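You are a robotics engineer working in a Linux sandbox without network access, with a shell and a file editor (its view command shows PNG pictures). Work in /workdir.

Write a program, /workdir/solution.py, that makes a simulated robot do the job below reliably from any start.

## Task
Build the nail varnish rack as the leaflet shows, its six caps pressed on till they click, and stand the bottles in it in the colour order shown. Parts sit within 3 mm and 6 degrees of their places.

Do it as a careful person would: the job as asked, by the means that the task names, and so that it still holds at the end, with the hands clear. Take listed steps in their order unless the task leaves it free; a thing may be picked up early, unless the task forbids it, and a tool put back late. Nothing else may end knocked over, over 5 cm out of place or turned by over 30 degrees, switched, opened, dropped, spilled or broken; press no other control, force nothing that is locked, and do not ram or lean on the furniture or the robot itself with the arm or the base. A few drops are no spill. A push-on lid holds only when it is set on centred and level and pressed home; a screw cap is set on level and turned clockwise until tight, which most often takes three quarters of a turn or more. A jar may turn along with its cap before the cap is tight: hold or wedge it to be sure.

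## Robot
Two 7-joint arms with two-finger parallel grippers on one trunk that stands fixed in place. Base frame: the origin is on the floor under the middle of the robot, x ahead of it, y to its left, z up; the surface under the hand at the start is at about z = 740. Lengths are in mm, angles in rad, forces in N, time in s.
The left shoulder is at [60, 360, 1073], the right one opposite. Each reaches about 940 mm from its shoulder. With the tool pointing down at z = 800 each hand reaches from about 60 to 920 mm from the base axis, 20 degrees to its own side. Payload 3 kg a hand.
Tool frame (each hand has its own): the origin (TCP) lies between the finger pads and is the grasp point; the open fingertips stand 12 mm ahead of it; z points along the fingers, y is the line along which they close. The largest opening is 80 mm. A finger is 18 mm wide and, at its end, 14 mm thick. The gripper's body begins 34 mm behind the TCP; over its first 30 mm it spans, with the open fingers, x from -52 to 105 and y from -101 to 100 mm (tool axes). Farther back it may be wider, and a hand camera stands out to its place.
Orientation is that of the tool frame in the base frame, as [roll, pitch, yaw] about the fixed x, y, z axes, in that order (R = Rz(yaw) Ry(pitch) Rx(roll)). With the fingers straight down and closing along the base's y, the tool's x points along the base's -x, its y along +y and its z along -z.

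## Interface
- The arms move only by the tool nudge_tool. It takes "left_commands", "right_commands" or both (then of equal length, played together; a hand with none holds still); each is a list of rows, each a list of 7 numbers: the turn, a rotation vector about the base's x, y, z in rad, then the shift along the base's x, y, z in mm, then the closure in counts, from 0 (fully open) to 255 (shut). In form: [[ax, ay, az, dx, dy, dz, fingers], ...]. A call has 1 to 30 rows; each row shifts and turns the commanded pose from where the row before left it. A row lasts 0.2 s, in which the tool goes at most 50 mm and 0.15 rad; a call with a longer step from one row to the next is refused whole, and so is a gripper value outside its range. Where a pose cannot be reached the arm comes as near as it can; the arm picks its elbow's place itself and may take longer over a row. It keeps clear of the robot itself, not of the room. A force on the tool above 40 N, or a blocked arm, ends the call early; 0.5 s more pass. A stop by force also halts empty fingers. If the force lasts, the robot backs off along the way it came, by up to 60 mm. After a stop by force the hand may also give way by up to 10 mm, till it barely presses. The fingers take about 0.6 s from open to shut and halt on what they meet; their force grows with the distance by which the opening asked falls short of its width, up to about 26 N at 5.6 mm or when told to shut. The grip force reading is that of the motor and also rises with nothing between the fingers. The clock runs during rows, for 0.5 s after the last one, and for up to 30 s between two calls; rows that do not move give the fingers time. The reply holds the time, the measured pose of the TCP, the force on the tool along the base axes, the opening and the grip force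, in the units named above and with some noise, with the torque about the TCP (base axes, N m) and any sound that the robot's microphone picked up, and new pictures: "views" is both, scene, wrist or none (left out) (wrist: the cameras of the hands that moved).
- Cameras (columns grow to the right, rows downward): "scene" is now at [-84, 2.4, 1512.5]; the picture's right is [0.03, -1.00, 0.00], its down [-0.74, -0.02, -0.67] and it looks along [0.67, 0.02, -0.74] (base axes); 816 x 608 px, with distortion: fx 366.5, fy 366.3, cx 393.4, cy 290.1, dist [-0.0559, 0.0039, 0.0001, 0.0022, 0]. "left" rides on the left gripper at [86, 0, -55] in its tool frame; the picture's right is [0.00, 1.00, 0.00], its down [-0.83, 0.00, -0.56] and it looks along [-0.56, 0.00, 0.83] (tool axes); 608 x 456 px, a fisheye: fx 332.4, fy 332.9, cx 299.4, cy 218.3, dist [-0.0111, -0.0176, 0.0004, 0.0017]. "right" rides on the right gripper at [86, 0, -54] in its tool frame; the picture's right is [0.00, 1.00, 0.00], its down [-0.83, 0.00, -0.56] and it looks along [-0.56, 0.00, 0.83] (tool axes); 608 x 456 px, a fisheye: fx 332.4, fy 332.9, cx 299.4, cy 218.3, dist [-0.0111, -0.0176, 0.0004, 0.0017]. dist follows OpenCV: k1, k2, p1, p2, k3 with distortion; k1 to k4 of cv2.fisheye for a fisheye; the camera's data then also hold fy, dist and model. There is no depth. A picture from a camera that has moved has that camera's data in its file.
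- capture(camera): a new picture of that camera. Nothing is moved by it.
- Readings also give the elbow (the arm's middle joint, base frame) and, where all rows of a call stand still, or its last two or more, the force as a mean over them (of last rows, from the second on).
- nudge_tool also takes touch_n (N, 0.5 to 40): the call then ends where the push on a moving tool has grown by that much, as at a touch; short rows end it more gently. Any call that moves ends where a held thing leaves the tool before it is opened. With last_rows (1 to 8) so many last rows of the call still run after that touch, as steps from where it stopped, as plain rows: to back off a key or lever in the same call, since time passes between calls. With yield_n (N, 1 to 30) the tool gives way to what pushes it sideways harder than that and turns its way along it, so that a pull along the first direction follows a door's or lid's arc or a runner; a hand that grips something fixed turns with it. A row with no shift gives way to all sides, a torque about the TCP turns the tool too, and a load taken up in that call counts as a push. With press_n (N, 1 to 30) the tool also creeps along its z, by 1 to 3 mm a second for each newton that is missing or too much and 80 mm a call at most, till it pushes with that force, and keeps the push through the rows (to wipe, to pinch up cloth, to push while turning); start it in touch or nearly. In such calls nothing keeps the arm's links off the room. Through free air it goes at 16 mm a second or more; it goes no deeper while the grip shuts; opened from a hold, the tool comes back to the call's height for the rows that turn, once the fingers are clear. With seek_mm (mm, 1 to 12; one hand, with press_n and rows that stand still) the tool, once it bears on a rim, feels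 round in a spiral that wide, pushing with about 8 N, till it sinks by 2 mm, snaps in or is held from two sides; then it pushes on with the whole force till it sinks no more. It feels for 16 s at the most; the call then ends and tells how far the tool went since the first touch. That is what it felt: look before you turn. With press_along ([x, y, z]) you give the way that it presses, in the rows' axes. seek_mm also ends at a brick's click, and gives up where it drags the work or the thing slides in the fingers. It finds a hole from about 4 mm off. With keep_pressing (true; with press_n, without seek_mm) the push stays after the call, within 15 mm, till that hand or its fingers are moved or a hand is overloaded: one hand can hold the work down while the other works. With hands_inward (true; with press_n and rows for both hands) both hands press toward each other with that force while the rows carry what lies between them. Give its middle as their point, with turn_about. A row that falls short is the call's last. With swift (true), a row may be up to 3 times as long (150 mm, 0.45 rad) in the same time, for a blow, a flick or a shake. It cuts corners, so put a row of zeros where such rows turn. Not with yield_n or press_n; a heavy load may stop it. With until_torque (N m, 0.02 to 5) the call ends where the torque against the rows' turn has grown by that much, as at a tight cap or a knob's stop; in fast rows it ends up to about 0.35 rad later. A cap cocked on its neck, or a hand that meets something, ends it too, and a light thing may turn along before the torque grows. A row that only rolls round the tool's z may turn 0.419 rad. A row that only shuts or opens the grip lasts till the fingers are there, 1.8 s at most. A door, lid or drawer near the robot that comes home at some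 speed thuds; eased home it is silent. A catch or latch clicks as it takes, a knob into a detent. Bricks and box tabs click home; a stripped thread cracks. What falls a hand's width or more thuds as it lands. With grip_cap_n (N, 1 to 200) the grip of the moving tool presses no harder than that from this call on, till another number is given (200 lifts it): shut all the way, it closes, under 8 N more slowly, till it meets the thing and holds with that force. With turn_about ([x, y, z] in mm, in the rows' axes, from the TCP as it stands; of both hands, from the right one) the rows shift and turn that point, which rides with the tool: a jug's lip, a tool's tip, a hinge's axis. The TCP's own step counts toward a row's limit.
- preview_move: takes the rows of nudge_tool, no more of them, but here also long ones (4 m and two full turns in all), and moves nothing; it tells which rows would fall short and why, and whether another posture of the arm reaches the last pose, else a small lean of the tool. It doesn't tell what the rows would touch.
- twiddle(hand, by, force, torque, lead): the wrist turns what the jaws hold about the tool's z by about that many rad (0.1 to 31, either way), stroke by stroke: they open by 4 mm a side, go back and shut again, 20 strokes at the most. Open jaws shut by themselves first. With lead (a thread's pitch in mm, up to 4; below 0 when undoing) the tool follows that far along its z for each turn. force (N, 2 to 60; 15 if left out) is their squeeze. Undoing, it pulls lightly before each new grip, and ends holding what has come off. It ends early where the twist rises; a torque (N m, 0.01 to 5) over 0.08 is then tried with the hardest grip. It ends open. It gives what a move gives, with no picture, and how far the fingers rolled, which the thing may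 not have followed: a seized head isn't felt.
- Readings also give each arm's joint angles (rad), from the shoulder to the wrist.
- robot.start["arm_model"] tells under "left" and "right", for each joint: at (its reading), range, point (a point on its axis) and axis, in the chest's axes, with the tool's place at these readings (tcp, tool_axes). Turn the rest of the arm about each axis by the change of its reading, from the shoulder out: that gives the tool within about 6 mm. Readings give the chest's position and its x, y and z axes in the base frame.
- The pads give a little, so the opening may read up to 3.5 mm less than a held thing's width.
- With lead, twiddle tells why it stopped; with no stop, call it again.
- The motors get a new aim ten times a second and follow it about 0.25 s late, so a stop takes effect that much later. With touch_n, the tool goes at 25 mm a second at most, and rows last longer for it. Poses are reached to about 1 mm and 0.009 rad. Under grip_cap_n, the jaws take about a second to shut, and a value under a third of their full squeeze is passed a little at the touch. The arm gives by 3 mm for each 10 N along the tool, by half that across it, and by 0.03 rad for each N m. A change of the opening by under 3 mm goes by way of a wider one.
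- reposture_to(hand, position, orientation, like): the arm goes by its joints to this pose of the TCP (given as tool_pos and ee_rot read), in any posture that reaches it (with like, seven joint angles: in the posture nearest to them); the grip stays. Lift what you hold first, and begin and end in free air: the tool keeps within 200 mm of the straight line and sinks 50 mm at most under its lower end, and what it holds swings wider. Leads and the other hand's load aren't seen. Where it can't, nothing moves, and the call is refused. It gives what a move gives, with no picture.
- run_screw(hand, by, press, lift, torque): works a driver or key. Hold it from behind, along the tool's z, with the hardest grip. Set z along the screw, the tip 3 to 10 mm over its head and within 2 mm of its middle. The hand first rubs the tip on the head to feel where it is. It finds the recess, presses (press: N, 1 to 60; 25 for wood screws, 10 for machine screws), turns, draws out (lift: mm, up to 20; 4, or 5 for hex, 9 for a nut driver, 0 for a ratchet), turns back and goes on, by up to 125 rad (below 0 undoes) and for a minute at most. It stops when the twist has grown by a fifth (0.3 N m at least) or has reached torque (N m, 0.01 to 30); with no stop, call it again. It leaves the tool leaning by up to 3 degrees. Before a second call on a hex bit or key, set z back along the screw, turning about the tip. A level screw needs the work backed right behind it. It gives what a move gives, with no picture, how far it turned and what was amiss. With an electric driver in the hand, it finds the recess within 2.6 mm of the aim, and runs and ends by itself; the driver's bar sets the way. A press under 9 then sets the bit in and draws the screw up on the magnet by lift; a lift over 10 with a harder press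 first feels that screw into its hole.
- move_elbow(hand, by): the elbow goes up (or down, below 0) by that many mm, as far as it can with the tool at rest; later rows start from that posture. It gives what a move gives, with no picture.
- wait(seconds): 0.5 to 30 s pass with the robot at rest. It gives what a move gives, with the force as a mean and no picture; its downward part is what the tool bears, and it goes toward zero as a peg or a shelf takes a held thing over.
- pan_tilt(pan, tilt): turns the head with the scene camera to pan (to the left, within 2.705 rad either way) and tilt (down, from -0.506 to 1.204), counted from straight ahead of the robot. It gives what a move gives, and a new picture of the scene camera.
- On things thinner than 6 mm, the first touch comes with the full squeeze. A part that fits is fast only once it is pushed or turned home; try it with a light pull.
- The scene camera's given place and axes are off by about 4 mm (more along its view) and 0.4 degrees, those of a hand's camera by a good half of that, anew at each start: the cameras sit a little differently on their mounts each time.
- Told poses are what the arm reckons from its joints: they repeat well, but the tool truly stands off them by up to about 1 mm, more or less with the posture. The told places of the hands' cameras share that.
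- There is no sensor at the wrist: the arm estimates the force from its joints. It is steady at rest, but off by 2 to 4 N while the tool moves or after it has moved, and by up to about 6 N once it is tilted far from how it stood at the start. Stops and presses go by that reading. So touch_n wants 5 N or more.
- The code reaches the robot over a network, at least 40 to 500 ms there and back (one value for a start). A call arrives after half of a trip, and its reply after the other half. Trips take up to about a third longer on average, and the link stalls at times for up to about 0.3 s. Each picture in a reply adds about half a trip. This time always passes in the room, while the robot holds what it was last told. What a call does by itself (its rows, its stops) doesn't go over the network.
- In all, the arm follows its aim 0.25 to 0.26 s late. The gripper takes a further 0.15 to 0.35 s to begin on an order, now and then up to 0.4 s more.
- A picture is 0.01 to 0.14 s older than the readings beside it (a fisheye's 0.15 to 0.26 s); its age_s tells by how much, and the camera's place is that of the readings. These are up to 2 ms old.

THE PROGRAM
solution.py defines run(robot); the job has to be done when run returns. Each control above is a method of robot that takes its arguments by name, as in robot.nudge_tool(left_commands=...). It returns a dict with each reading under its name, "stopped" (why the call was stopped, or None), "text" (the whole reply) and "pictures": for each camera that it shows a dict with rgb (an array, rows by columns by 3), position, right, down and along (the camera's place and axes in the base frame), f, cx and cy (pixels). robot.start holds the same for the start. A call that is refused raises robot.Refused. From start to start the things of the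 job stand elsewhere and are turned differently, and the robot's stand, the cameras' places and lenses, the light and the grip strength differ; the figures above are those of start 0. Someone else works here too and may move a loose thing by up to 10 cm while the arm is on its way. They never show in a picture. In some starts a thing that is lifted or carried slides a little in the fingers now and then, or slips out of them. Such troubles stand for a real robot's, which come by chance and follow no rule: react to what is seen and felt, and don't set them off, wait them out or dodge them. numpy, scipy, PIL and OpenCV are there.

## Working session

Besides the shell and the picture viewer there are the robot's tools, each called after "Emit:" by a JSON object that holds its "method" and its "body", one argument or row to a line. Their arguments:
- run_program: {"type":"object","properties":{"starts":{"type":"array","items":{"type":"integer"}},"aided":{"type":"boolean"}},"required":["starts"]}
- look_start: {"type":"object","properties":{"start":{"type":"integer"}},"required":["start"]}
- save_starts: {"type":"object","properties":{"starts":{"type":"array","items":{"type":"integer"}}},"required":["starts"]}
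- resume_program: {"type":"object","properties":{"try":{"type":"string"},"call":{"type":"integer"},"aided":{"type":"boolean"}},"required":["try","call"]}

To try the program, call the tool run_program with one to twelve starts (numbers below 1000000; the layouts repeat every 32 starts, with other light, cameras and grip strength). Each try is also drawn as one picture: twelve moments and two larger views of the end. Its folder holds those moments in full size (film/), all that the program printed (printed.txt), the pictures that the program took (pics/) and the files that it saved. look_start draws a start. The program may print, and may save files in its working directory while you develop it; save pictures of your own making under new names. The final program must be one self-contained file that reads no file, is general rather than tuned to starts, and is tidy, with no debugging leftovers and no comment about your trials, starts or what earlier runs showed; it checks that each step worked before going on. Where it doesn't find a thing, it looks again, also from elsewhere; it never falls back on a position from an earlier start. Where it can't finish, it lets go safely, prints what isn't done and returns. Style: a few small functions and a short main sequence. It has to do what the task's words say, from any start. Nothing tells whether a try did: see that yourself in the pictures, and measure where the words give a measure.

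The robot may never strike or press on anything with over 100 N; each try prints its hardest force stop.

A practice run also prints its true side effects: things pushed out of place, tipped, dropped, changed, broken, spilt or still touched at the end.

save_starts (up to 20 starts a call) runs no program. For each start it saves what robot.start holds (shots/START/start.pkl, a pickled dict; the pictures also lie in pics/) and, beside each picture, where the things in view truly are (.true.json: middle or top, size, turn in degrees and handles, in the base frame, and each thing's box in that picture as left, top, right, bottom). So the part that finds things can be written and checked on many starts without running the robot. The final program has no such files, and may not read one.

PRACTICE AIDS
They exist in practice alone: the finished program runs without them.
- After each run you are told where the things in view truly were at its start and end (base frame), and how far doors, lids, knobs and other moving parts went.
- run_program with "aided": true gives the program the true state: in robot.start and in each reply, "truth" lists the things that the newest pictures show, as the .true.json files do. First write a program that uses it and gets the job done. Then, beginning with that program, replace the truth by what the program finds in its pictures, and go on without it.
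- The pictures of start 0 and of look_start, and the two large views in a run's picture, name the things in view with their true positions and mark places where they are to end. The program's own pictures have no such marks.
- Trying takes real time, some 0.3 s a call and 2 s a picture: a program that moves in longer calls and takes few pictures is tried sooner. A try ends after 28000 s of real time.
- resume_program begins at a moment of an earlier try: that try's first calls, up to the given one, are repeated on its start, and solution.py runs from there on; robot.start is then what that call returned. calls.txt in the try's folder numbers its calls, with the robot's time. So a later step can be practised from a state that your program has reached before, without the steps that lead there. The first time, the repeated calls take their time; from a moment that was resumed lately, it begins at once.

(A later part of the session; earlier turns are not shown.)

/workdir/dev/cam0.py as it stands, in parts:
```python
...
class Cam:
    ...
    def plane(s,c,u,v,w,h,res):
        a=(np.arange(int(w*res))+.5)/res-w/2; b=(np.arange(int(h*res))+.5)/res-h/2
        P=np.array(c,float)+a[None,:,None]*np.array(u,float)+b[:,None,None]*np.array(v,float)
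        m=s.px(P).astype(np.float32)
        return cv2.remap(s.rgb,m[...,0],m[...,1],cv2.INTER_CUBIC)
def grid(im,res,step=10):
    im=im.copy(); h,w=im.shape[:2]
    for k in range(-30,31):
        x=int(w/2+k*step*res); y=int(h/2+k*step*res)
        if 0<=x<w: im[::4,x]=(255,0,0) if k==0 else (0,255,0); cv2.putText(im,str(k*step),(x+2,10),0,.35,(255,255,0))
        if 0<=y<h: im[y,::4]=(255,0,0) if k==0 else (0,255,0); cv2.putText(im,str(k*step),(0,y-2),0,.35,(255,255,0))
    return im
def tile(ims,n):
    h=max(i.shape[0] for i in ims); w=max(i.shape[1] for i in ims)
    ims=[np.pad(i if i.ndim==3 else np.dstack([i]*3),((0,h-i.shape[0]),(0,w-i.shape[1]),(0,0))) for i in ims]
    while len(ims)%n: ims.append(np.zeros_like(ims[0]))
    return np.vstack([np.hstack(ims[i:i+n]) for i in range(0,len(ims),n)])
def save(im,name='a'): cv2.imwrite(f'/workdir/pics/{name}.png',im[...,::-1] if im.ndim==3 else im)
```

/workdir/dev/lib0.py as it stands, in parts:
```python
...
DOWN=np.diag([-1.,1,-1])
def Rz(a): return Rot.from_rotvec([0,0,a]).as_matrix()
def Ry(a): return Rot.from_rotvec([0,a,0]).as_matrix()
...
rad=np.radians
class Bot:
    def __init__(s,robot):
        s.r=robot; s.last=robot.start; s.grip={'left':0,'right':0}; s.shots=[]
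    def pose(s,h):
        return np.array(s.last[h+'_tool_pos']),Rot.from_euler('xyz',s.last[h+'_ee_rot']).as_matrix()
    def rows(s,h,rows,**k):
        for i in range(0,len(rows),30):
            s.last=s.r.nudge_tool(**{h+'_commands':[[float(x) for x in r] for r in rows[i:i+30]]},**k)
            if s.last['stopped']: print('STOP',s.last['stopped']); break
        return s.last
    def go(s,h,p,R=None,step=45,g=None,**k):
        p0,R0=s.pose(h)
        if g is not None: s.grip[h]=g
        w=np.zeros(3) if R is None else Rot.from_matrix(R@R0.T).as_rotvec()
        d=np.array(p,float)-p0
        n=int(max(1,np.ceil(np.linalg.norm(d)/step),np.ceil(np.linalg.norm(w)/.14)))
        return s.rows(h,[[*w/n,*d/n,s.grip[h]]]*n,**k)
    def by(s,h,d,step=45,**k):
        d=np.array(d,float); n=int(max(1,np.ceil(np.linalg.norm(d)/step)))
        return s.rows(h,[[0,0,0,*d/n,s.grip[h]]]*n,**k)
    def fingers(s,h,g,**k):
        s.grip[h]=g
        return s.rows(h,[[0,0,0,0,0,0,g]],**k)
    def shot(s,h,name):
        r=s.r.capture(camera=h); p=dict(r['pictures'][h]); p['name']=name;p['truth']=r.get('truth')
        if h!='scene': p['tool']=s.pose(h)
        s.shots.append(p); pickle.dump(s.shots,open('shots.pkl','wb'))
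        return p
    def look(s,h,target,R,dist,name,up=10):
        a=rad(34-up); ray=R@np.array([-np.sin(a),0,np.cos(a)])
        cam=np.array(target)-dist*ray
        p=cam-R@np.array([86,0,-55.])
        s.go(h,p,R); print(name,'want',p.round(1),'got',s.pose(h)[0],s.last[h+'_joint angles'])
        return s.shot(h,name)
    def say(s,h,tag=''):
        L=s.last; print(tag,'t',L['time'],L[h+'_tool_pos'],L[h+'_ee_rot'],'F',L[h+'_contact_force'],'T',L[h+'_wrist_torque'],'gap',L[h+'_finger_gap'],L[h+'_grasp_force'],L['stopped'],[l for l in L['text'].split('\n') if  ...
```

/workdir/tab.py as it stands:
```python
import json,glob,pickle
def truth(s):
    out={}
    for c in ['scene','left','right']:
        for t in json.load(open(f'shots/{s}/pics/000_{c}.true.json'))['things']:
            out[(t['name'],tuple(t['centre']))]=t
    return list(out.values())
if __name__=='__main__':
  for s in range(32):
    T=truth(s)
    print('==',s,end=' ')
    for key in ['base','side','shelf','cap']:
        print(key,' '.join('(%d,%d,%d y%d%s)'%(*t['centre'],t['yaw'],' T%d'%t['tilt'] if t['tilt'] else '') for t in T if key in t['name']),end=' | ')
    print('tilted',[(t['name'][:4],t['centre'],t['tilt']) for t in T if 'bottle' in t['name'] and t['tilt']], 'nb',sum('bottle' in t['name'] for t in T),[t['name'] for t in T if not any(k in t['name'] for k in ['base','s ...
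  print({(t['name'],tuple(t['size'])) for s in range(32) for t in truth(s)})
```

View /workdir/pics/a.png

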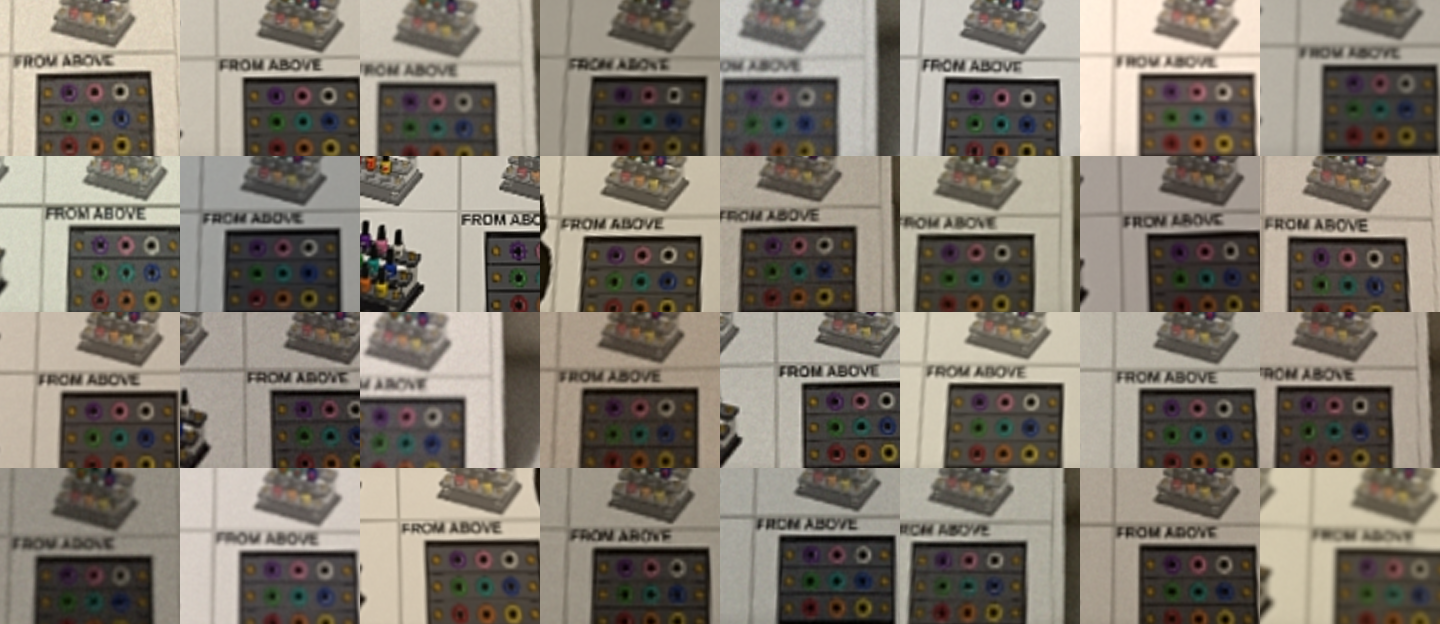

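View /workdir/pics/b.png

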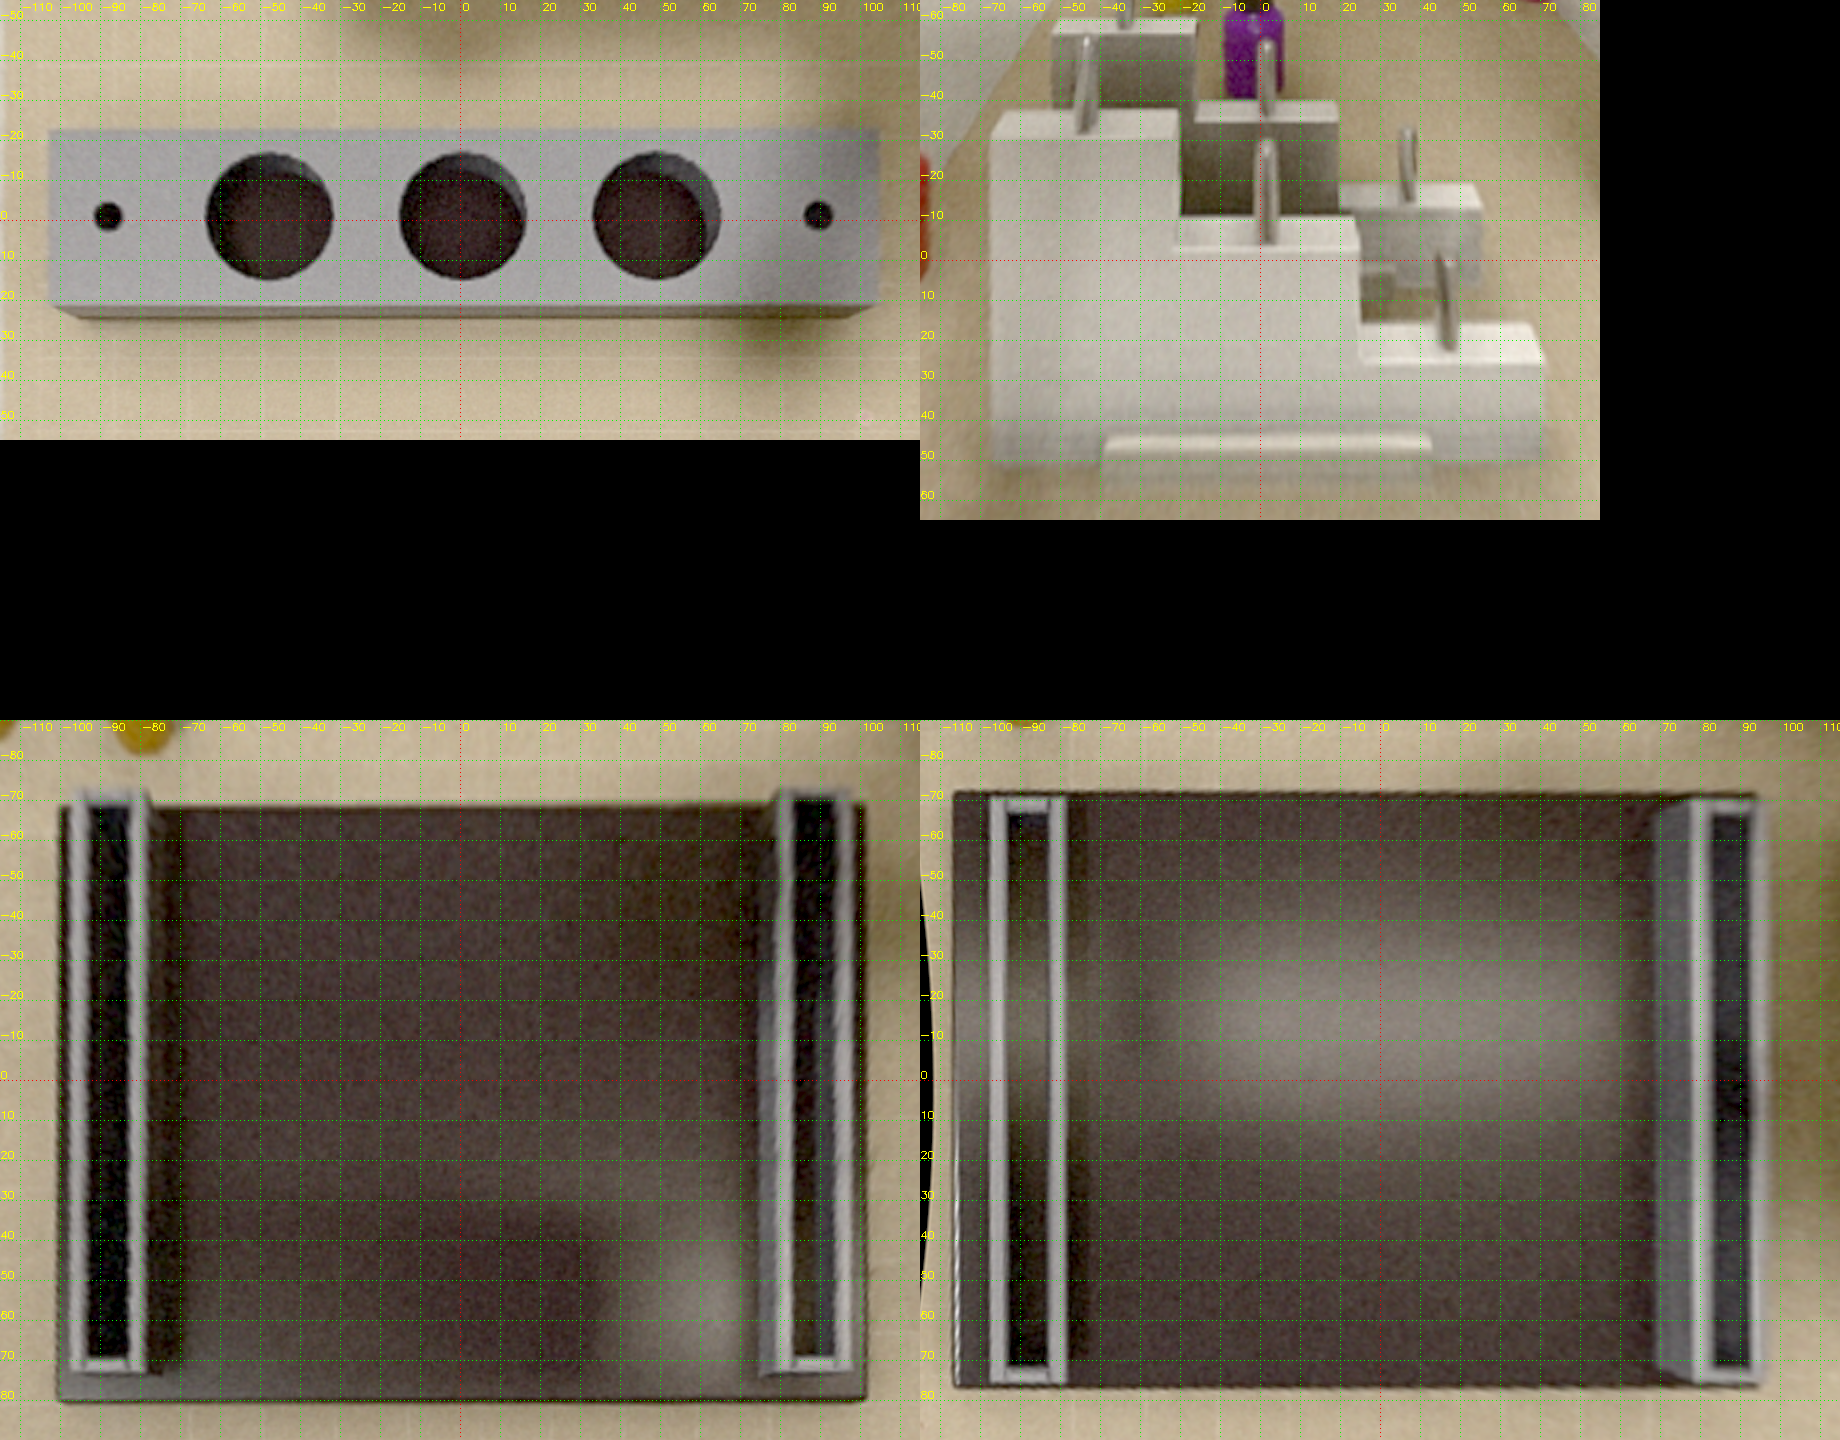

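```bash
cd /workdir; cat > t.py <<'E'
import sys; sys.path.insert(0,'dev')
from cam0 import *
from tab import truth
ims=[]
for s in [0,1,4,13,16,26]:
    d=pickle.load(open(f'shots/{s}/start.pkl','rb'))
    sd=[t for t in truth(s) if 'side' in t['name']][0]['centre']
    c=Cam(d['pictures']['scene'])
    ims.append(grid(c.plane([sd[0]+12,sd[1]+153,740],[0,-1,0],[-1,0,0],1700,1100,.4),.4,100))
save(tile(ims,2),'a')
import collections
for key in ['bottle','shelf','cap']:
    P=np.array([np.array(t['centre'])-[t2 for t2 in truth(s) if 'side' in t2['name']][0]['centre']+[688,-153,798] for s in range(32) for t in truth(s) if key in t['name']])
    print(key,P.min(0),P.max(0))
print([ (s,pickle.load(open(f'shots/{s}/start.pkl','rb'))['right_tool_pos']) for s in [4,9,12,13,0,5,7]])
P=np.array([[*pickle.load(open(f'shots/{s}/start.pkl','rb'))['right_tool_pos'],*pickle.load(open(f'shots/{s}/start.pkl','rb'))['left_tool_pos']] for s in range(32)]);print(P.min(0),P.max(0))
for c in ['scene','left']: print([int(pickle.load(open(f'shots/{s}/start.pkl','rb'))['pictures'][c]['f']) for s in range(32)])
E
python3 t.py
cat dev/lib0.py > solution.py; cat >> solution.py <<'E'
def fine(b,h,p,R,n=3):
    for i in range(n):
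        b.go(h,p,R)
        q,S=b.pose(h); e=q-p; w=Rot.from_matrix(S@R.T).as_rotvec()
        print('  err',e.round(2),w.round(4))
        if abs(e).max()<.25 and abs(w).max()<.003: break
def G(gap): return 255*(1-gap/80)
def run(robot):
    b=Bot(robot); t0=time.time()
    h='right'
    b.go('left',[450,400,1050])
    b.go(h,[650,-150,950]); b.say(h)
    for i in range(2): b.by(h,[0,0,0]); b.say(h,'zero')
    for i in range(4): b.by(h,[.3,0,0]); b.say(h,'+.3')
    for i in range(4): b.by(h,[-.3,0,0]); b.say(h,'-.3')
    for i in range(3): b.by(h,[0,0,-10]); b.say(h,'down10')
    print(robot.preview_move(right_commands=[[0,0,0,400,0,-100,0]]))
    for y,ty in [(-78,163),(-124,-13)]:
        b.go(h,[721,y,900],DOWN,g=G(30))
        fine(b,h,np.array([721,y,821.]),DOWN)
        b.shot(h,'side_pre')
        b.fingers(h,255); b.say(h,'grip')
        b.by(h,[0,0,100],step=25); b.say(h,'lift')
        b.go(h,[721,ty,920],DOWN)
        fine(b,h,np.array([721,ty,821+23+4.]),DOWN)
        b.shot(h,'side_over'); print([t for t in b.shots[-1]['truth'] if 'side' in t['name']])
        b.by(h,[0,0,-24],step=3,touch_n=6); b.say(h,'down')
        if b.pose(h)[0][2]>838:
            b.rows(h,[[0,0,0,0,0,0,255]]*5,press_n=10,seek_mm=4); b.say(h,'seek')
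        b.fingers(h,G(30)); b.say(h,'open')
        b.by(h,[0,0,100],step=25)
        b.shot(h,'side_done'); print([t for t in b.shots[-1]['truth'] if 'side' in t['name'] or 'base' in t['name']])
    print('real',time.time()-t0)
E
```

```text
bottle [ 350. -508.  755.] [945.  80. 784.]
shelf [393. -66. 746.] [731. 452. 752.]
cap [533.  90. 747.] [826. 499. 753.]
[(4, [523.0, -213.4, 1076.5]), (9, [586.4, -195.3, 1033.7]), (12, [634.3, -290.5, 1011.8]), (13, [647.2, -190.5, 1008.7]), (0, [642.2, -189.0, 1018.5]), (5, [569.2, -189.9, 1041.8]), (7, [605.7, -246.6, 1031.9])]
[ 379.3 -420.9  984.   405.8    6.4  987.5] [ 647.2 -139.  1093.5  689.2  299.3 1092.2]
[366, 482, 437, 464, 432, 376, 439, 372, 400, 370, 390, 392, 450, 392, 464, 481, 433, 410, 455, 377, 402, 391, 446, 480, 421, 432, 450, 419, 477, 436, 377, 453]
[332, 332, 332, 332, 332, 332, 332, 332, 332, 332, 332, 332, 332, 332, 332, 332, 332, 332, 332, 332, 332, 332, 332, 332, 332, 332, 332, 332, 332, 332, 332, 332]
```

View /workdir/pics/a.png

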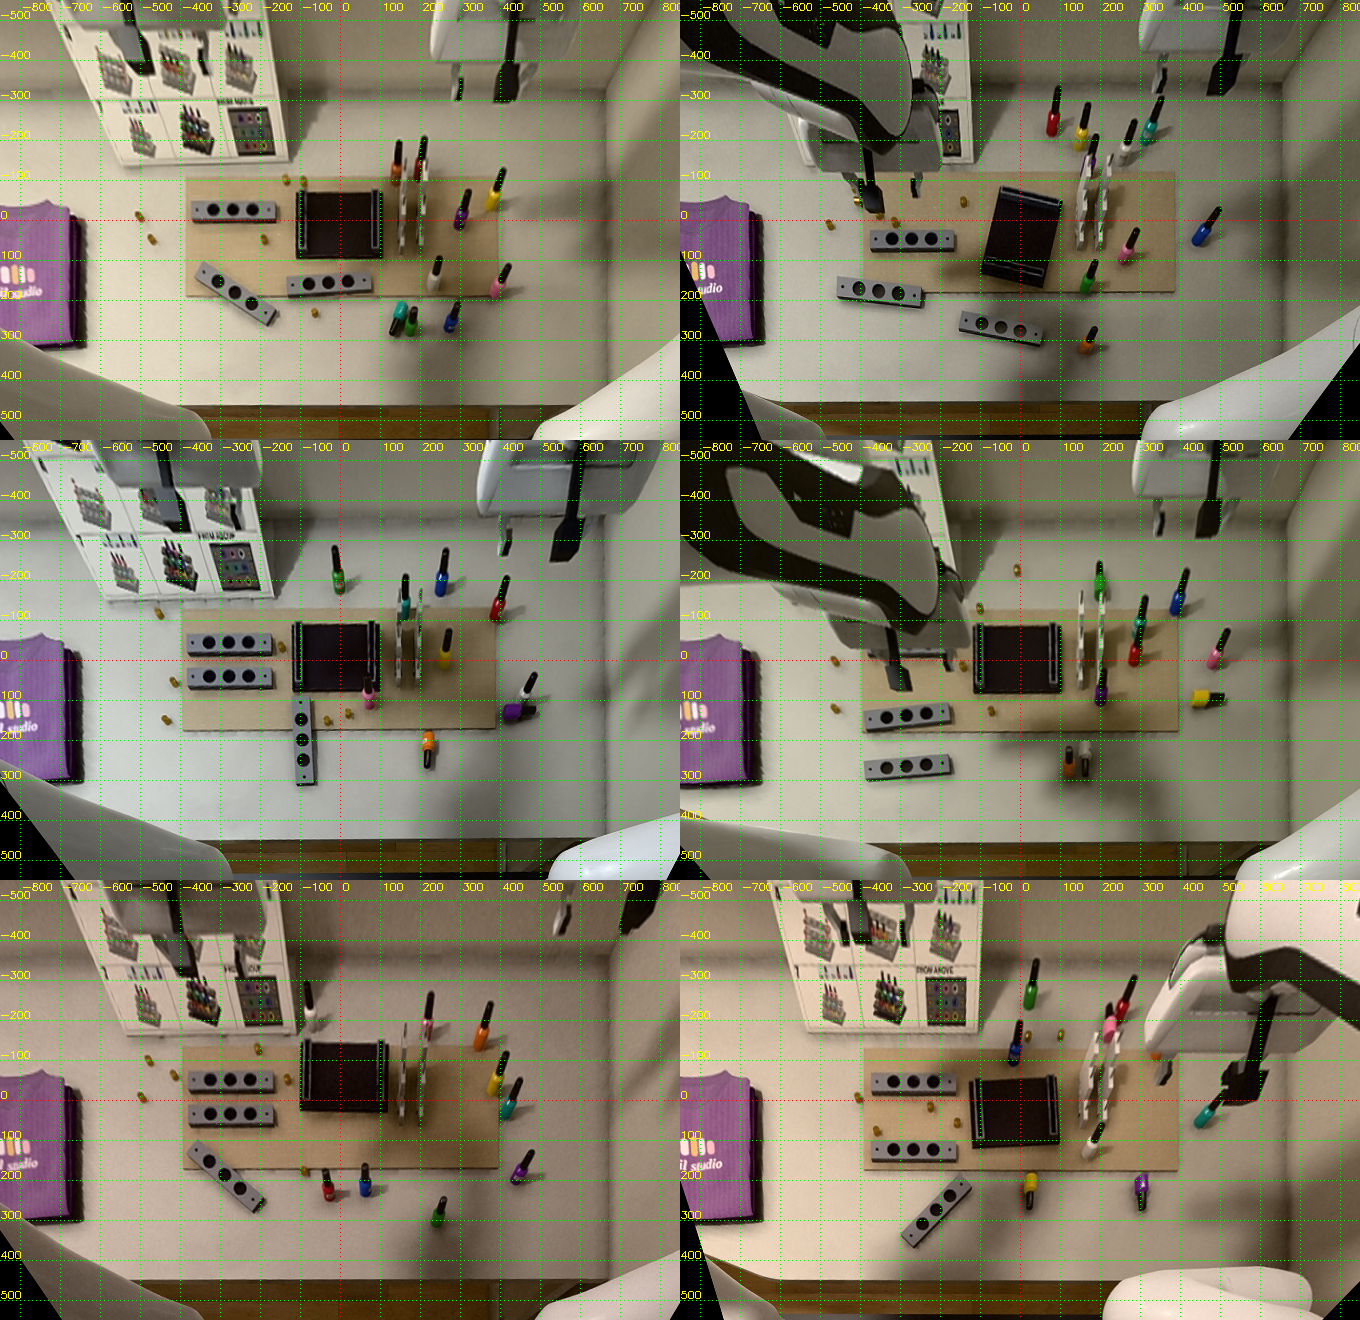

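Emit:
{"method": "run_program", "body": {
  "starts": [0],
  "aided": true
}}

```text
start 0: the program ran to its end; ended at 81 s after 49 calls; force stops 0; side effects: none; picture: runs/005_start0/film.png
truly, at the start (base frame, mm): rack base middle [688.0, 75.0, 757.0], turned -90.0 degrees; stepped rack side middle [688.0, -78.0, 798.0], turned -90.0 degrees; stepped rack side middle [688.0, -124.0, 798.0], turned -90.0 degrees; rack shelf middle [516.0, 330.0, 752.0], turned 58.0 degrees; red varnish bottle middle [814.0, -123.0, 784.0], turned -36.0 degrees; orange varnish bottle middle [804.0, -66.0, 784.0], turned -87.0 degrees; yellow varnish bottle middle [741.0, -300.0, 784.0], turned 66.0 degrees; rack shelf middle [540.0, 101.0, 752.0], turned -86.0 degrees; green varnish bottle middle [432.0, -101.0, 778.0], turned 106.0 degrees; teal varnish bottle middle [452.0, -67.0, 755.0], turned -112.0 degrees; blue varnish bottle middle [442.0, -198.0, 778.0], turned -69.0 degrees; rack shelf middle [720.0, 335.0, 752.0], turned -90.0 degrees; purple varnish bottle middle [694.0, -222.0, 784.0], turned -42.0 degrees; pink varnish bottle middle [525.0, -311.0, 784.0], turned -40.0 degrees; white varnish bottle middle [543.0, -156.0, 784.0], turned 87.0 degrees; gold end cap middle [715.0, 574.0, 747.0], turned 163.0 degrees
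truly, at the end (base frame, mm): rack base middle [688.0, 75.0, 757.0], turned -90.0 degrees; stepped rack side middle [684.0, 109.0, 808.0], turned -91.0 degrees; stepped rack side middle [688.0, -13.0, 808.0], turned -90.0 degrees; rack shelf middle [516.0, 330.0, 752.0], turned 58.0 degrees; red varnish bottle middle [814.0, -123.0, 784.0], turned -36.0 degrees; orange varnish bottle middle [804.0, -66.0, 784.0], turned -87.0 degrees; yellow varnish bottle middle [741.0, -300.0, 784.0], turned 66.0 degrees; rack shelf middle [540.0, 101.0, 752.0], turned -86.0 degrees; green varnish bottle middle [432.0, -101.0, 778.0], turned 106.0 degrees; teal varnish bottle middle [452.0, -67.0, 755.0], turned -112.0 degrees; blue varnish bottle middle [442.0, -198.0, 778.0], turned -69.0 degrees; rack shelf middle [720.0, 335.0, 752.0], turned -90.0 degrees; purple varnish bottle middle [694.0, -222.0, 784.0], turned -42.0 degrees; pink varnish bottle middle [525.0, -311.0, 784.0], turned -40.0 degrees; white varnish bottle middle [543.0, -156.0, 784.0], turned 87.0 degrees; gold end cap middle [715.0, 574.0, 747.0], turned 163.0 degrees
ize': [10.0, 138.0, 104.0], 'yaw': -91.0, 'tilt': 0, 'foot_top_z': [756.0, 860.0]}, {'name': 'stepped rack side', 'centre': [688.0, -124.0, 798.0], 'size': [10.0, 138.0, 104.0], 'yaw': -90.0, 'tilt': 0, 'foot_top_z': [746.0, 850.0]}]
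  err [ 0.3 -0.4  0.3] [0.0036 0.003  0.0016]
  err [ 0.3 -0.5 -0.5] [-0.0056  0.004  -0.0066]
  err [-0.1  0.6  0.2] [ 0.0036 -0.002   0.0016]
grip t 65.9 [720.9, -123.6, 821.0] [3.14, 0.0, -3.14] F [-1.6, -0.3, 0.3] T [-0.08, -0.22, 0.06] gap 9.8 25.5 None ["right joints allow a turn about the tool's z of: [2.094, -4.363]"]
lift t 67.7 [720.9, -124.0, 921.0] [3.14, 0.002, -3.14] F [0.3, -0.9, -1.0] T [0.09, -0.07, -0.07] gap 9.8 26.0 None ["right joints allow a turn about the tool's z of: [1.92, -4.363]"]
  err [0.1 0.7 0.9] [0.0006 0.002  0.0016]
  err [ 0.  -0.5 -1. ] [0.0006 0.002  0.0016]
  err [ 0.  -0.4  0. ] [0.0006 0.002  0.0016]
[{'name': 'stepped rack side', 'centre': [684.0, 109.0, 808.0], 'size': [10.0, 138.0, 104.0], 'yaw': -91.0, 'tilt': 0, 'foot_top_z': [756.0, 860.0]}, {'name': 'stepped rack side', 'centre': [688.0, -13.0, 825.0], 'size': [10.0, 138.0, 104.0], 'yaw': -90.0, 'tilt': 0, 'foot_top_z': [773.0, 877.0]}]
STOP stopped in row 8 (right hand): the force on the tool changed by as much as was asked; the commanded pose now lies on the row's line, as far along as the tool got
down t 76.9 [721.3, -13.3, 830.8] [3.141, 0.003, 3.136] F [0.5, -0.7, 1.2] T [-0.03, 0.16, 0.08] gap 9.8 25.8 stopped in row 8 (right hand): the force on the tool changed by as much as was asked; the commanded pose now lies on the row's line, as far along as the tool got ["right joints allow a turn about the tool's z of: [1.745, -4.538]", "stopped in row 8 (right hand): the force on the tool changed by as much as was asked; the commanded pose now lies on the row's line, as far along as the tool got"]
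open t 78.3 [721.2, -13.3, 830.7] [3.141, 0.003, 3.136] F [-0.1, -0.4, 0.6] T [0.02, 0.03, 0.06] gap 29.8 0.1 None ["right joints allow a turn about the tool's z of: [1.745, -4.538]"]
[{'name': 'rack base', 'centre': [688.0, 75.0, 757.0], 'size': [216.0, 160.0, 23.0], 'yaw': -90.0, 'tilt': 0, 'foot_top_z': [746.0, 769.0]}, {'name': 'stepped rack side', 'centre': [684.0, 109.0, 808.0], 'size': [10.0, 138.0, 104.0], 'yaw': -91.0, 'tilt': 0, 'foot_top_z': [756.0, 860.0]}, {'name': 'stepped rack side', 'centre': [688.0, -13.0, 808.0], 'size': [10.0, 138.0, 104.0], 'yaw': -90.0, 'tilt': 0, 'foot_top_z': [756.0, 860.0]}]
real 82.72186541557312
```

```bash
cd /workdir; d=$(ls -d runs/* | tail -1); echo $d; cut -c1-330 $d/printed.txt | sed "s/\"right joints allow a turn about the tool's z of: [^\"]*\"//"
```

```text
runs/005_start0
 t 3.0 [650.1, -149.9, 950.3] [-3.14, 0.0, -3.14] F [0.2, -0.9, 1.1] T [0.08, -0.06, -0.01] gap 80.0 0.0 None []
zero t 4.0 [650.0, -150.2, 949.9] [-3.14, 0.0, -3.14] F [0.1, -1.2, 0.5] T [0.11, -0.12, 0.02] gap 80.0 0.0 None []
zero t 5.0 [650.0, -150.2, 949.9] [-3.14, 0.0, -3.14] F [-0.3, -1.2, 0.5] T [0.1, -0.15, 0.02] gap 80.0 0.1 None []
+.3 t 6.0 [650.0, -150.2, 949.9] [-3.14, 0.0, -3.14] F [-0.1, -1.3, 0.5] T [0.1, -0.16, 0.01] gap 80.0 0.1 None []
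+.3 t 7.0 [650.0, -150.2, 949.9] [-3.14, 0.0, -3.14] F [0.0, -1.3, 0.4] T [0.12, -0.12, 0.03] gap 80.0 0.0 None []
+.3 t 8.1 [651.0, -150.1, 950.0] [-3.14, 0.0, -3.14] F [-0.6, -0.8, 0.8] T [0.04, -0.18, 0.06] gap 80.0 0.1 None []
+.3 t 9.1 [651.0, -150.1, 950.1] [-3.14, 0.0, -3.14] F [-0.8, -0.9, 1.0] T [0.03, -0.17, 0.06] gap 80.0 0.0 None []
-.3 t 10.1 [651.0, -150.1, 950.0] [-3.14, 0.0, -3.14] F [-0.7, -1.1, 0.9] T [0.07, -0.2, 0.05] gap 80.0 0.0 None []
-.3 t 11.2 [651.0, -150.1, 950.0] [-3.14, 0.0, -3.14] F [-0.6, -1.1, 0.9] T [0.06, -0.18, 0.04] gap 80.0 0.0 None []
-.3 t 12.2 [650.0, -150.2, 950.2] [-3.14, 0.0, -3.14] F [-0.9, -1.8, 0.8] T [0.15, -0.19, 0.01] gap 80.0 0.0 None []
-.3 t 13.2 [650.0, -150.2, 950.1] [-3.14, 0.0, -3.14] F [-0.6, -2.0, 0.6] T [0.18, -0.19, 0.04] gap 80.0 0.1 None []
down10 t 14.2 [649.7, -150.1, 939.6] [-3.14, 0.0, -3.14] F [-0.2, -1.2, 1.4] T [0.15, -0.02, 0.09] gap 80.0 0.1 None []
down10 t 15.3 [649.9, -150.2, 930.2] [-3.14, 0.002, -3.14] F [0.4, -0.9, 1.6] T [0.17, 0.1, 0.08] gap 80.0 0.0 None []
down10 t 16.4 [649.9, -150.2, 920.0] [-3.14, 0.0, -3.14] F [-1.4, -0.5, 0.7] T [0.01, -0.07, 0.17] gap 80.0 0.1 None []
{'stopped': None, 'text': 'right hand would fall short: row 1 (row 1: the arm is stretched; short by 217.0 mm and 0.0 rad; no clear posture reaches the last pose from here)', 'right hand would fall short': 'row 1 (row 1: the arm is stretched; short by 217.0 mm and 0.0 rad; no clear posture reaches the last pose from here)', 'tru
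  err [0.3 0.3 1.2] [ 0.0066 -0.005   0.0016]
  err [ 0.3 -0.4 -0.6] [ 0.0016 -0.     -0.0046]
  err [ 0.2 -0.2  0.2] [0.0016 0.     0.0036]
grip t 23.3 [721.2, -78.1, 820.7] [3.14, 0.0, -3.138] F [0.3, 0.0, -0.4] T [-0.02, 0.08, -0.01] gap 9.8 25.5 None []
lift t 24.9 [721.0, -78.6, 920.8] [3.141, 0.0, -3.138] F [-0.1, -0.5, -1.9] T [-0.01, -0.14, -0.03] gap 9.8 26.5 None []
  err [ -2.5 -59.5  68.9] [-0.0036 -0.002   0.0006]
  err [ -3.7 -56.8  63.9] [-0.0036 -0.002   0.0006]
  err [ -4.5 -55.4  62.4] [-0.0036 -0.004  -0.0006]
[{'name': 'stepped rack side', 'centre': [683.0, 108.0, 887.0], 'size': [10.0, 138.0, 104.0], 'yaw': -90.0, 'tilt': 0, 'foot_top_z': [835.0, 940.0]}, {'name': 'stepped rack side', 'centre': [688.0, -124.0, 798.0], 'size': [10.0, 138.0, 104.0], 'yaw': -90.0, 'tilt': 0, 'foot_top_z': [746.0, 850.0]}]
down t 33.2 [717.4, 107.9, 886.5] [-3.14, 0.004, 3.141] F [-0.1, -0.6, -1.1] T [0.0, -0.03, 0.07] gap 9.8 26.2 None []
seek t 54.0 [717.3, 107.9, 830.4] [3.135, 0.007, 3.135] F [-4.5, 0.1, 8.1] T [-0.05, -0.03, 0.05] gap 9.8 26.4 None ['right hand out of reach, approached as far as the arm can: row 5 (row 5: the arm is stretched; short by 0.0 mm and 0.0 rad)', , 'the right tool we
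open t 55.9 [717.6, 107.9, 830.4] [3.138, 0.007, 3.133] F [0.4, 0.1, 0.4] T [-0.08, -0.02, 0.04] gap 29.8 0.0 None []
[{'name': 'rack base', 'centre': [688.0, 75.0, 757.0], 'size': [216.0, 160.0, 23.0], 'yaw': -90.0, 'tilt': 0, 'foot_top_z': [746.0, 769.0]}, {'name': 'stepped rack side', 'centre': [684.0, 109.0, 808.0], 'size': [10.0, 138.0, 104.0], 'yaw': -91.0, 'tilt': 0, 'foot_top_z': [756.0, 860.0]}, {'name': 'stepped rack side', 'centre': 
  err [ 0.3 -0.4  0.3] [0.0036 0.003  0.0016]
  err [ 0.3 -0.5 -0.5] [-0.0056  0.004  -0.0066]
  err [-0.1  0.6  0.2] [ 0.0036 -0.002   0.0016]
grip t 65.9 [720.9, -123.6, 821.0] [3.14, 0.0, -3.14] F [-1.6, -0.3, 0.3] T [-0.08, -0.22, 0.06] gap 9.8 25.5 None []
lift t 67.7 [720.9, -124.0, 921.0] [3.14, 0.002, -3.14] F [0.3, -0.9, -1.0] T [0.09, -0.07, -0.07] gap 9.8 26.0 None []
  err [0.1 0.7 0.9] [0.0006 0.002  0.0016]
  err [ 0.  -0.5 -1. ] [0.0006 0.002  0.0016]
  err [ 0.  -0.4  0. ] [0.0006 0.002  0.0016]
[{'name': 'stepped rack side', 'centre': [684.0, 109.0, 808.0], 'size': [10.0, 138.0, 104.0], 'yaw': -91.0, 'tilt': 0, 'foot_top_z': [756.0, 860.0]}, {'name': 'stepped rack side', 'centre': [688.0, -13.0, 825.0], 'size': [10.0, 138.0, 104.0], 'yaw': -90.0, 'tilt': 0, 'foot_top_z': [773.0, 877.0]}]
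STOP stopped in row 8 (right hand): the force on the tool changed by as much as was asked; the commanded pose now lies on the row's line, as far along as the tool got
down t 76.9 [721.3, -13.3, 830.8] [3.141, 0.003, 3.136] F [0.5, -0.7, 1.2] T [-0.03, 0.16, 0.08] gap 9.8 25.8 stopped in row 8 (right hand): the force on the tool changed by as much as was asked; the commanded pose now lies on the row's line, as far along as the tool got ["right joints allow a turn about the tool's z of: [1.745,
open t 78.3 [721.2, -13.3, 830.7] [3.141, 0.003, 3.136] F [-0.1, -0.4, 0.6] T [0.02, 0.03, 0.06] gap 29.8 0.1 None []
[{'name': 'rack base', 'centre': [688.0, 75.0, 757.0], 'size': [216.0, 160.0, 23.0], 'yaw': -90.0, 'tilt': 0, 'foot_top_z': [746.0, 769.0]}, {'name': 'stepped rack side', 'centre': [684.0, 109.0, 808.0], 'size': [10.0, 138.0, 104.0], 'yaw': -91.0, 'tilt': 0, 'foot_top_z': [756.0, 860.0]}, {'name': 'stepped rack side', 'centre': 
real 82.72186541557312
```

```bash
cd /workdir; python3 - <<'E'
s=open('dev/lib0.py').read()
s=s.replace("s.shots=[]\n","s.shots=[]\n        s.cmd={h:s.pose(h) for h in s.grip}\n        for h in s.grip: s.grip[h]=255 if s.last[h+'_grasp_force']>8 else max(0,G(s.last[h+'_finger_gap']))\n")
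s=s.replace("if s.last['stopped']: print('STOP',s.last['stopped']); break","""for r in rows[i:i+30]: s.cmd[h]=(s.cmd[h][0]+r[3:6],Rot.from_rotvec(r[:3]).as_matrix()@s.cmd[h][1])
            if s.last['stopped'] or 'press_n' in k or 'out of reach' in s.last['text']: s.cmd[h]=s.pose(h); break""")
s=s.replace("p0,R0=s.pose(h)","p0,R0=s.cmd[h]")
s=s.replace("print(name,'want',p.round(1),'got',s.pose(h)[0],s.last[h+'_joint angles'])","s.by(h,[0,0,0]); print(name,'want',p.round(1),Rot.from_matrix(R).as_euler('xyz',degrees=True).round(2),'got',s.pose(h)[0],np.degrees(s.last[h+'_ee_rot']).round(2))")
s=s.replace("if h!='scene': p['tool']=s.pose(h)","if h!='scene': p['tool']=s.pose(h); p['gap']=s.last[h+'_finger_gap']; p['hand']=h; p['reply']={k:v for k,v in r.items() if k not in('pictures','truth')}")
s=s.replace("L['stopped'],[l for l in L['text'].split('\\n') if not l.startswith(('left_','right_','chest','head','time'))]","[l.replace('the force on the tool changed by as much as was asked; the commanded pose now lies on the row\\'s line, as far along as the tool got','touch') for l in L['text'].split('\\n') if not l.startswith(('left_','right_','chest','head','time','left joints','right joints'))]")
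s+='''    def tr(s,key,cam='scene'):
        print('   TRUE',[(t['centre'],t['yaw'],t['tilt']) for t in s.last.get('truth',[]) if key in t['name']])
def G(gap): return 255*(1-gap/80)
'''
open('dev/lib0.py','w').write(s)
E
cat dev/lib0.py > solution.py; cat >> solution.py <<'E'
def run(robot):
    b=Bot(robot); t0=time.time()
    b.go('right',[450,-330,1050])
    h='left'
    for yaw,tilt,d in [(0,0,200),(80,0,200),(160,0,200),(80,20,200),(0,20,170),(-80,0,200),(0,-20,230)]:
        b.look(h,[720,335,759],Rz(rad(yaw))@Ry(rad(tilt))@DOWN,d+(40 if yaw>100 else 0),'cal')
    for g in [60,30,10,0]:
        b.fingers(h,G(g)); b.shot(h,'fingers')
    b.go(h,[450,400,1050],DOWN,g=0)
    h='right'
    b.go(h,[688,-13,1000],DOWN,g=G(36))
    b.go(h,[721,-78,900],DOWN)
    for y,x2,y2 in [(-78,350,-300),(-124,350,-380)]:
        b.go(h,[721,y,900]); b.go(h,[721,y,821],step=25); b.fingers(h,255); b.by(h,[0,0,130]); b.go(h,[x2+33,y2,950]); b.go(h,[x2+33,y2,825],step=30); b.by(h,[0,0,-14],step=3,touch_n=6); b.say(h,'set'); b.fingers(h,G(36)); b.by(h,[0,0,130])
    b.go(h,[688,-13,900],DOWN); b.go(h,[688,-13,770],step=25); b.shot(h,'basegrip'); b.say(h,'at base')
    b.fingers(h,255); b.say(h,'grip')
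    for dz in [5,10,20,40]:
        b.by(h,[0,0,dz],step=8); b.by(h,[0,0,0]); b.say(h,'lift'); b.tr('base')
    b.shot(h,'baselift')
    b.by(h,[0,0,40],step=15)
    b.go(h,[600,-13,885],Rz(rad(30))@DOWN,step=15); b.tr('base'); b.say(h,'moved')
    b.go(h,[688,-13,885],DOWN,step=15); b.tr('base')
    b.go(h,[688,-13,800],step=15)
    b.by(h,[0,0,-32],step=3,touch_n=10); b.say(h,'set'); b.tr('base')
    b.fingers(h,G(36)); b.by(h,[0,0,130]); b.tr('base')
    print('real',time.time()-t0, ' '*3000)
E
cat > last.sh <<'E'
d=$(ls -d /workdir/runs/* | tail -1); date; echo $d; cut -c1-${1:-400} $d/printed.txt | sed 's/ *$//'
E
chmod +x last.sh
```

```text
(no output)
```

Emit:
{"method": "run_program", "body": {
  "starts": [0],
  "aided": true
}}

```text
start 0: the program ran to its end; ended at 114 s after 71 calls; force stops 1, the hardest at 40 N; side effects: none; picture: runs/006_start0/film.png
truly, at the start (base frame, mm): rack base middle [688.0, 75.0, 757.0], turned -90.0 degrees; stepped rack side middle [688.0, -78.0, 798.0], turned -90.0 degrees; stepped rack side middle [688.0, -124.0, 798.0], turned -90.0 degrees; rack shelf middle [516.0, 330.0, 752.0], turned 58.0 degrees; red varnish bottle middle [814.0, -123.0, 784.0], turned -36.0 degrees; orange varnish bottle middle [804.0, -66.0, 784.0], turned -87.0 degrees; yellow varnish bottle middle [741.0, -300.0, 784.0], turned 66.0 degrees; rack shelf middle [540.0, 101.0, 752.0], turned -86.0 degrees; green varnish bottle middle [432.0, -101.0, 778.0], turned 106.0 degrees; teal varnish bottle middle [452.0, -67.0, 755.0], turned -112.0 degrees; blue varnish bottle middle [442.0, -198.0, 778.0], turned -69.0 degrees; rack shelf middle [720.0, 335.0, 752.0], turned -90.0 degrees; purple varnish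 bottle middle [694.0, -222.0, 784.0], turned -42.0 degrees; pink varnish bottle middle [525.0, -311.0, 784.0], turned -40.0 degrees; white varnish bottle middle [543.0, -156.0, 784.0], turned 87.0 degrees; gold end cap middle [715.0, 574.0, 747.0], turned 163.0 degrees
truly, at the end (base frame, mm): rack base middle [689.0, 74.0, 757.0], turned -90.0 degrees; stepped rack side middle [723.0, -125.0, 774.0], turned -92.0 degrees; stepped rack side middle [687.0, -171.0, 756.0], turned 90.0 degrees; rack shelf middle [516.0, 330.0, 752.0], turned 58.0 degrees; red varnish bottle middle [814.0, -123.0, 784.0], turned -36.0 degrees; orange varnish bottle middle [804.0, -66.0, 784.0], turned -87.0 degrees; yellow varnish bottle middle [741.0, -300.0, 784.0], turned 66.0 degrees; rack shelf middle [540.0, 101.0, 752.0], turned -86.0 degrees; green varnish bottle middle [432.0, -101.0, 778.0], turned 106.0 degrees; teal varnish bottle middle [452.0, -67.0, 755.0], turned -112.0 degrees; blue varnish bottle middle [442.0, -198.0, 778.0], turned -69.0 degrees; rack shelf middle [720.0, 335.0, 752.0], turned -90.0 degrees; purple varnish bottle middle [694.0, -222.0, 784.0], turned -42.0 degrees; pink varnish bottle middle [525.0, -311.0, 784.0], turned -40.0 degrees; white varnish bottle middle [543.0, -156.0, 784.0], turned 87.0 degrees; gold end cap middle [715.0, 574.0, 747.0], turned 163.0 degrees
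```

```bash
cd /workdir; ./last.sh
```

```text
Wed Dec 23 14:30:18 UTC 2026
/workdir/runs/006_start0
cal want [724.7 335.  886.7] [180.   0. 180.] got [724.6 334.7 886.7] [-180.02    0.    180.02]
cal want [720.8 339.6 886.7] [-180.    0. -100.] got [720.5 339.8 886.6] [ 180.02   -0.29 -100.21]
cal want [730.9 331.  923.3] [180.   0. -20.] got [729.7 331.2 920.3] [180.02   0.   -27.33]
cal want [728.3 382.3 877.4] [-180.  -20. -100.] got [728.5 381.1 877.5] [179.79 -20.23 -99.52]
cal want [770.1 335.  847.5] [180. -20. 180.] got [770.7 333.9 847.9] [-179.79  -20.28  179.91]
cal want [720.8 330.4 886.7] [180.   0. 100.] got [720.5 329.8 887.1] [-1.7979e+02 -1.1000e-01  1.0010e+02]
cal want [659.9 335.  902.2] [180.  20. 180.] got [660.9 334.6 902.2] [-179.79   20.   -179.79]
set t 61.9 [383.2, -297.7, 811.1] [3.14, 0.0, -3.142] F [-0.5, 0.2, 1.1] T [-0.07, -0.16, 0.09] gap 0.0 18.1 []
set t 80.5 [383.1, -377.3, 810.4] [3.138, 0.002, -3.137] F [-0.1, 0.4, 0.6] T [-0.11, -0.13, 0.09] gap 0.0 19.8 []
at base t 88.6 [687.6, -9.6, 769.4] [3.141, 0.0, -3.14] F [-0.1, -0.4, 1.0] T [-0.03, -0.03, -0.05] gap 36.0 0.1 []
grip t 90.5 [687.8, -11.2, 769.3] [3.141, -0.002, -3.14] F [-0.3, -2.8, 2.3] T [-0.24, 0.22, -0.06] gap 18.8 25.9 []
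lift t 92.6 [687.3, -10.2, 772.7] [-3.135, 0.0, -3.14] F [-0.6, -1.6, -4.2] T [-0.26, -0.05, 0.11] gap 18.8 25.6 []
   TRUE [([688.0, 78.0, 759.0], -90.0, 1)]
lift t 94.8 [688.3, -10.2, 784.1] [-3.141, 0.0, -3.138] F [0.6, 0.3, -5.4] T [-0.42, -0.09, 0.08] gap 19.2 25.9 []
   TRUE [([689.0, 78.0, 765.0], -90.0, 4)]
lift t 97.3 [687.9, -10.2, 804.1] [-3.14, 0.0, -3.138] F [0.3, 0.3, -5.3] T [-0.46, -0.01, 0.08] gap 20.0 26.0 []
   TRUE [([688.0, 76.0, 775.0], -90.0, 10)]
lift t 100.6 [689.0, -10.5, 848.5] [3.131, 0.004, -3.138] F [-0.2, 0.6, 0.4] T [-0.11, 0.0, -0.01] gap 0.0 20.0 []
   TRUE [([689.0, 74.0, 757.0], -90.0, 0)]
   TRUE [([689.0, 74.0, 757.0], -90.0, 0)]
moved t 104.6 [600.0, -14.9, 885.0] [-3.136, 0.002, -2.624] F [-0.3, -0.4, 0.3] T [0.04, -0.04, 0.13] gap 0.0 20.7 []
   TRUE [([689.0, 74.0, 757.0], -90.0, 0)]
set t 111.3 [687.9, -14.6, 781.2] [-3.136, -0.001, 3.138] F [-0.2, -0.5, 0.3] T [-0.07, -0.09, 0.12] gap 0.0 20.5 ['stopped in row 9 (right hand): touch']
   TRUE [([689.0, 74.0, 757.0], -90.0, 0)]
   TRUE [([689.0, 74.0, 757.0], -90.0, 0)]
real 140.3118658065796
```

```bash
cd /workdir; sed -n 28,42p runs/006_start0/calls.txt | cut -c1-200
```

```text
28 40.0 s capture
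29 41.4 s nudge_tool
30 41.8 s capture
31 44.0 s nudge_tool
32 46.7 s nudge_tool
33 49.0 s nudge_tool
34 50.7 s nudge_tool
35 52.4 s nudge_tool
36 53.8 s nudge_tool
37 55.2 s nudge_tool
38 56.2 s nudge_tool
39 60.1 s nudge_tool
40 61.9 s nudge_tool
41 63.5 s nudge_tool
42 65.0 s nudge_tool
```

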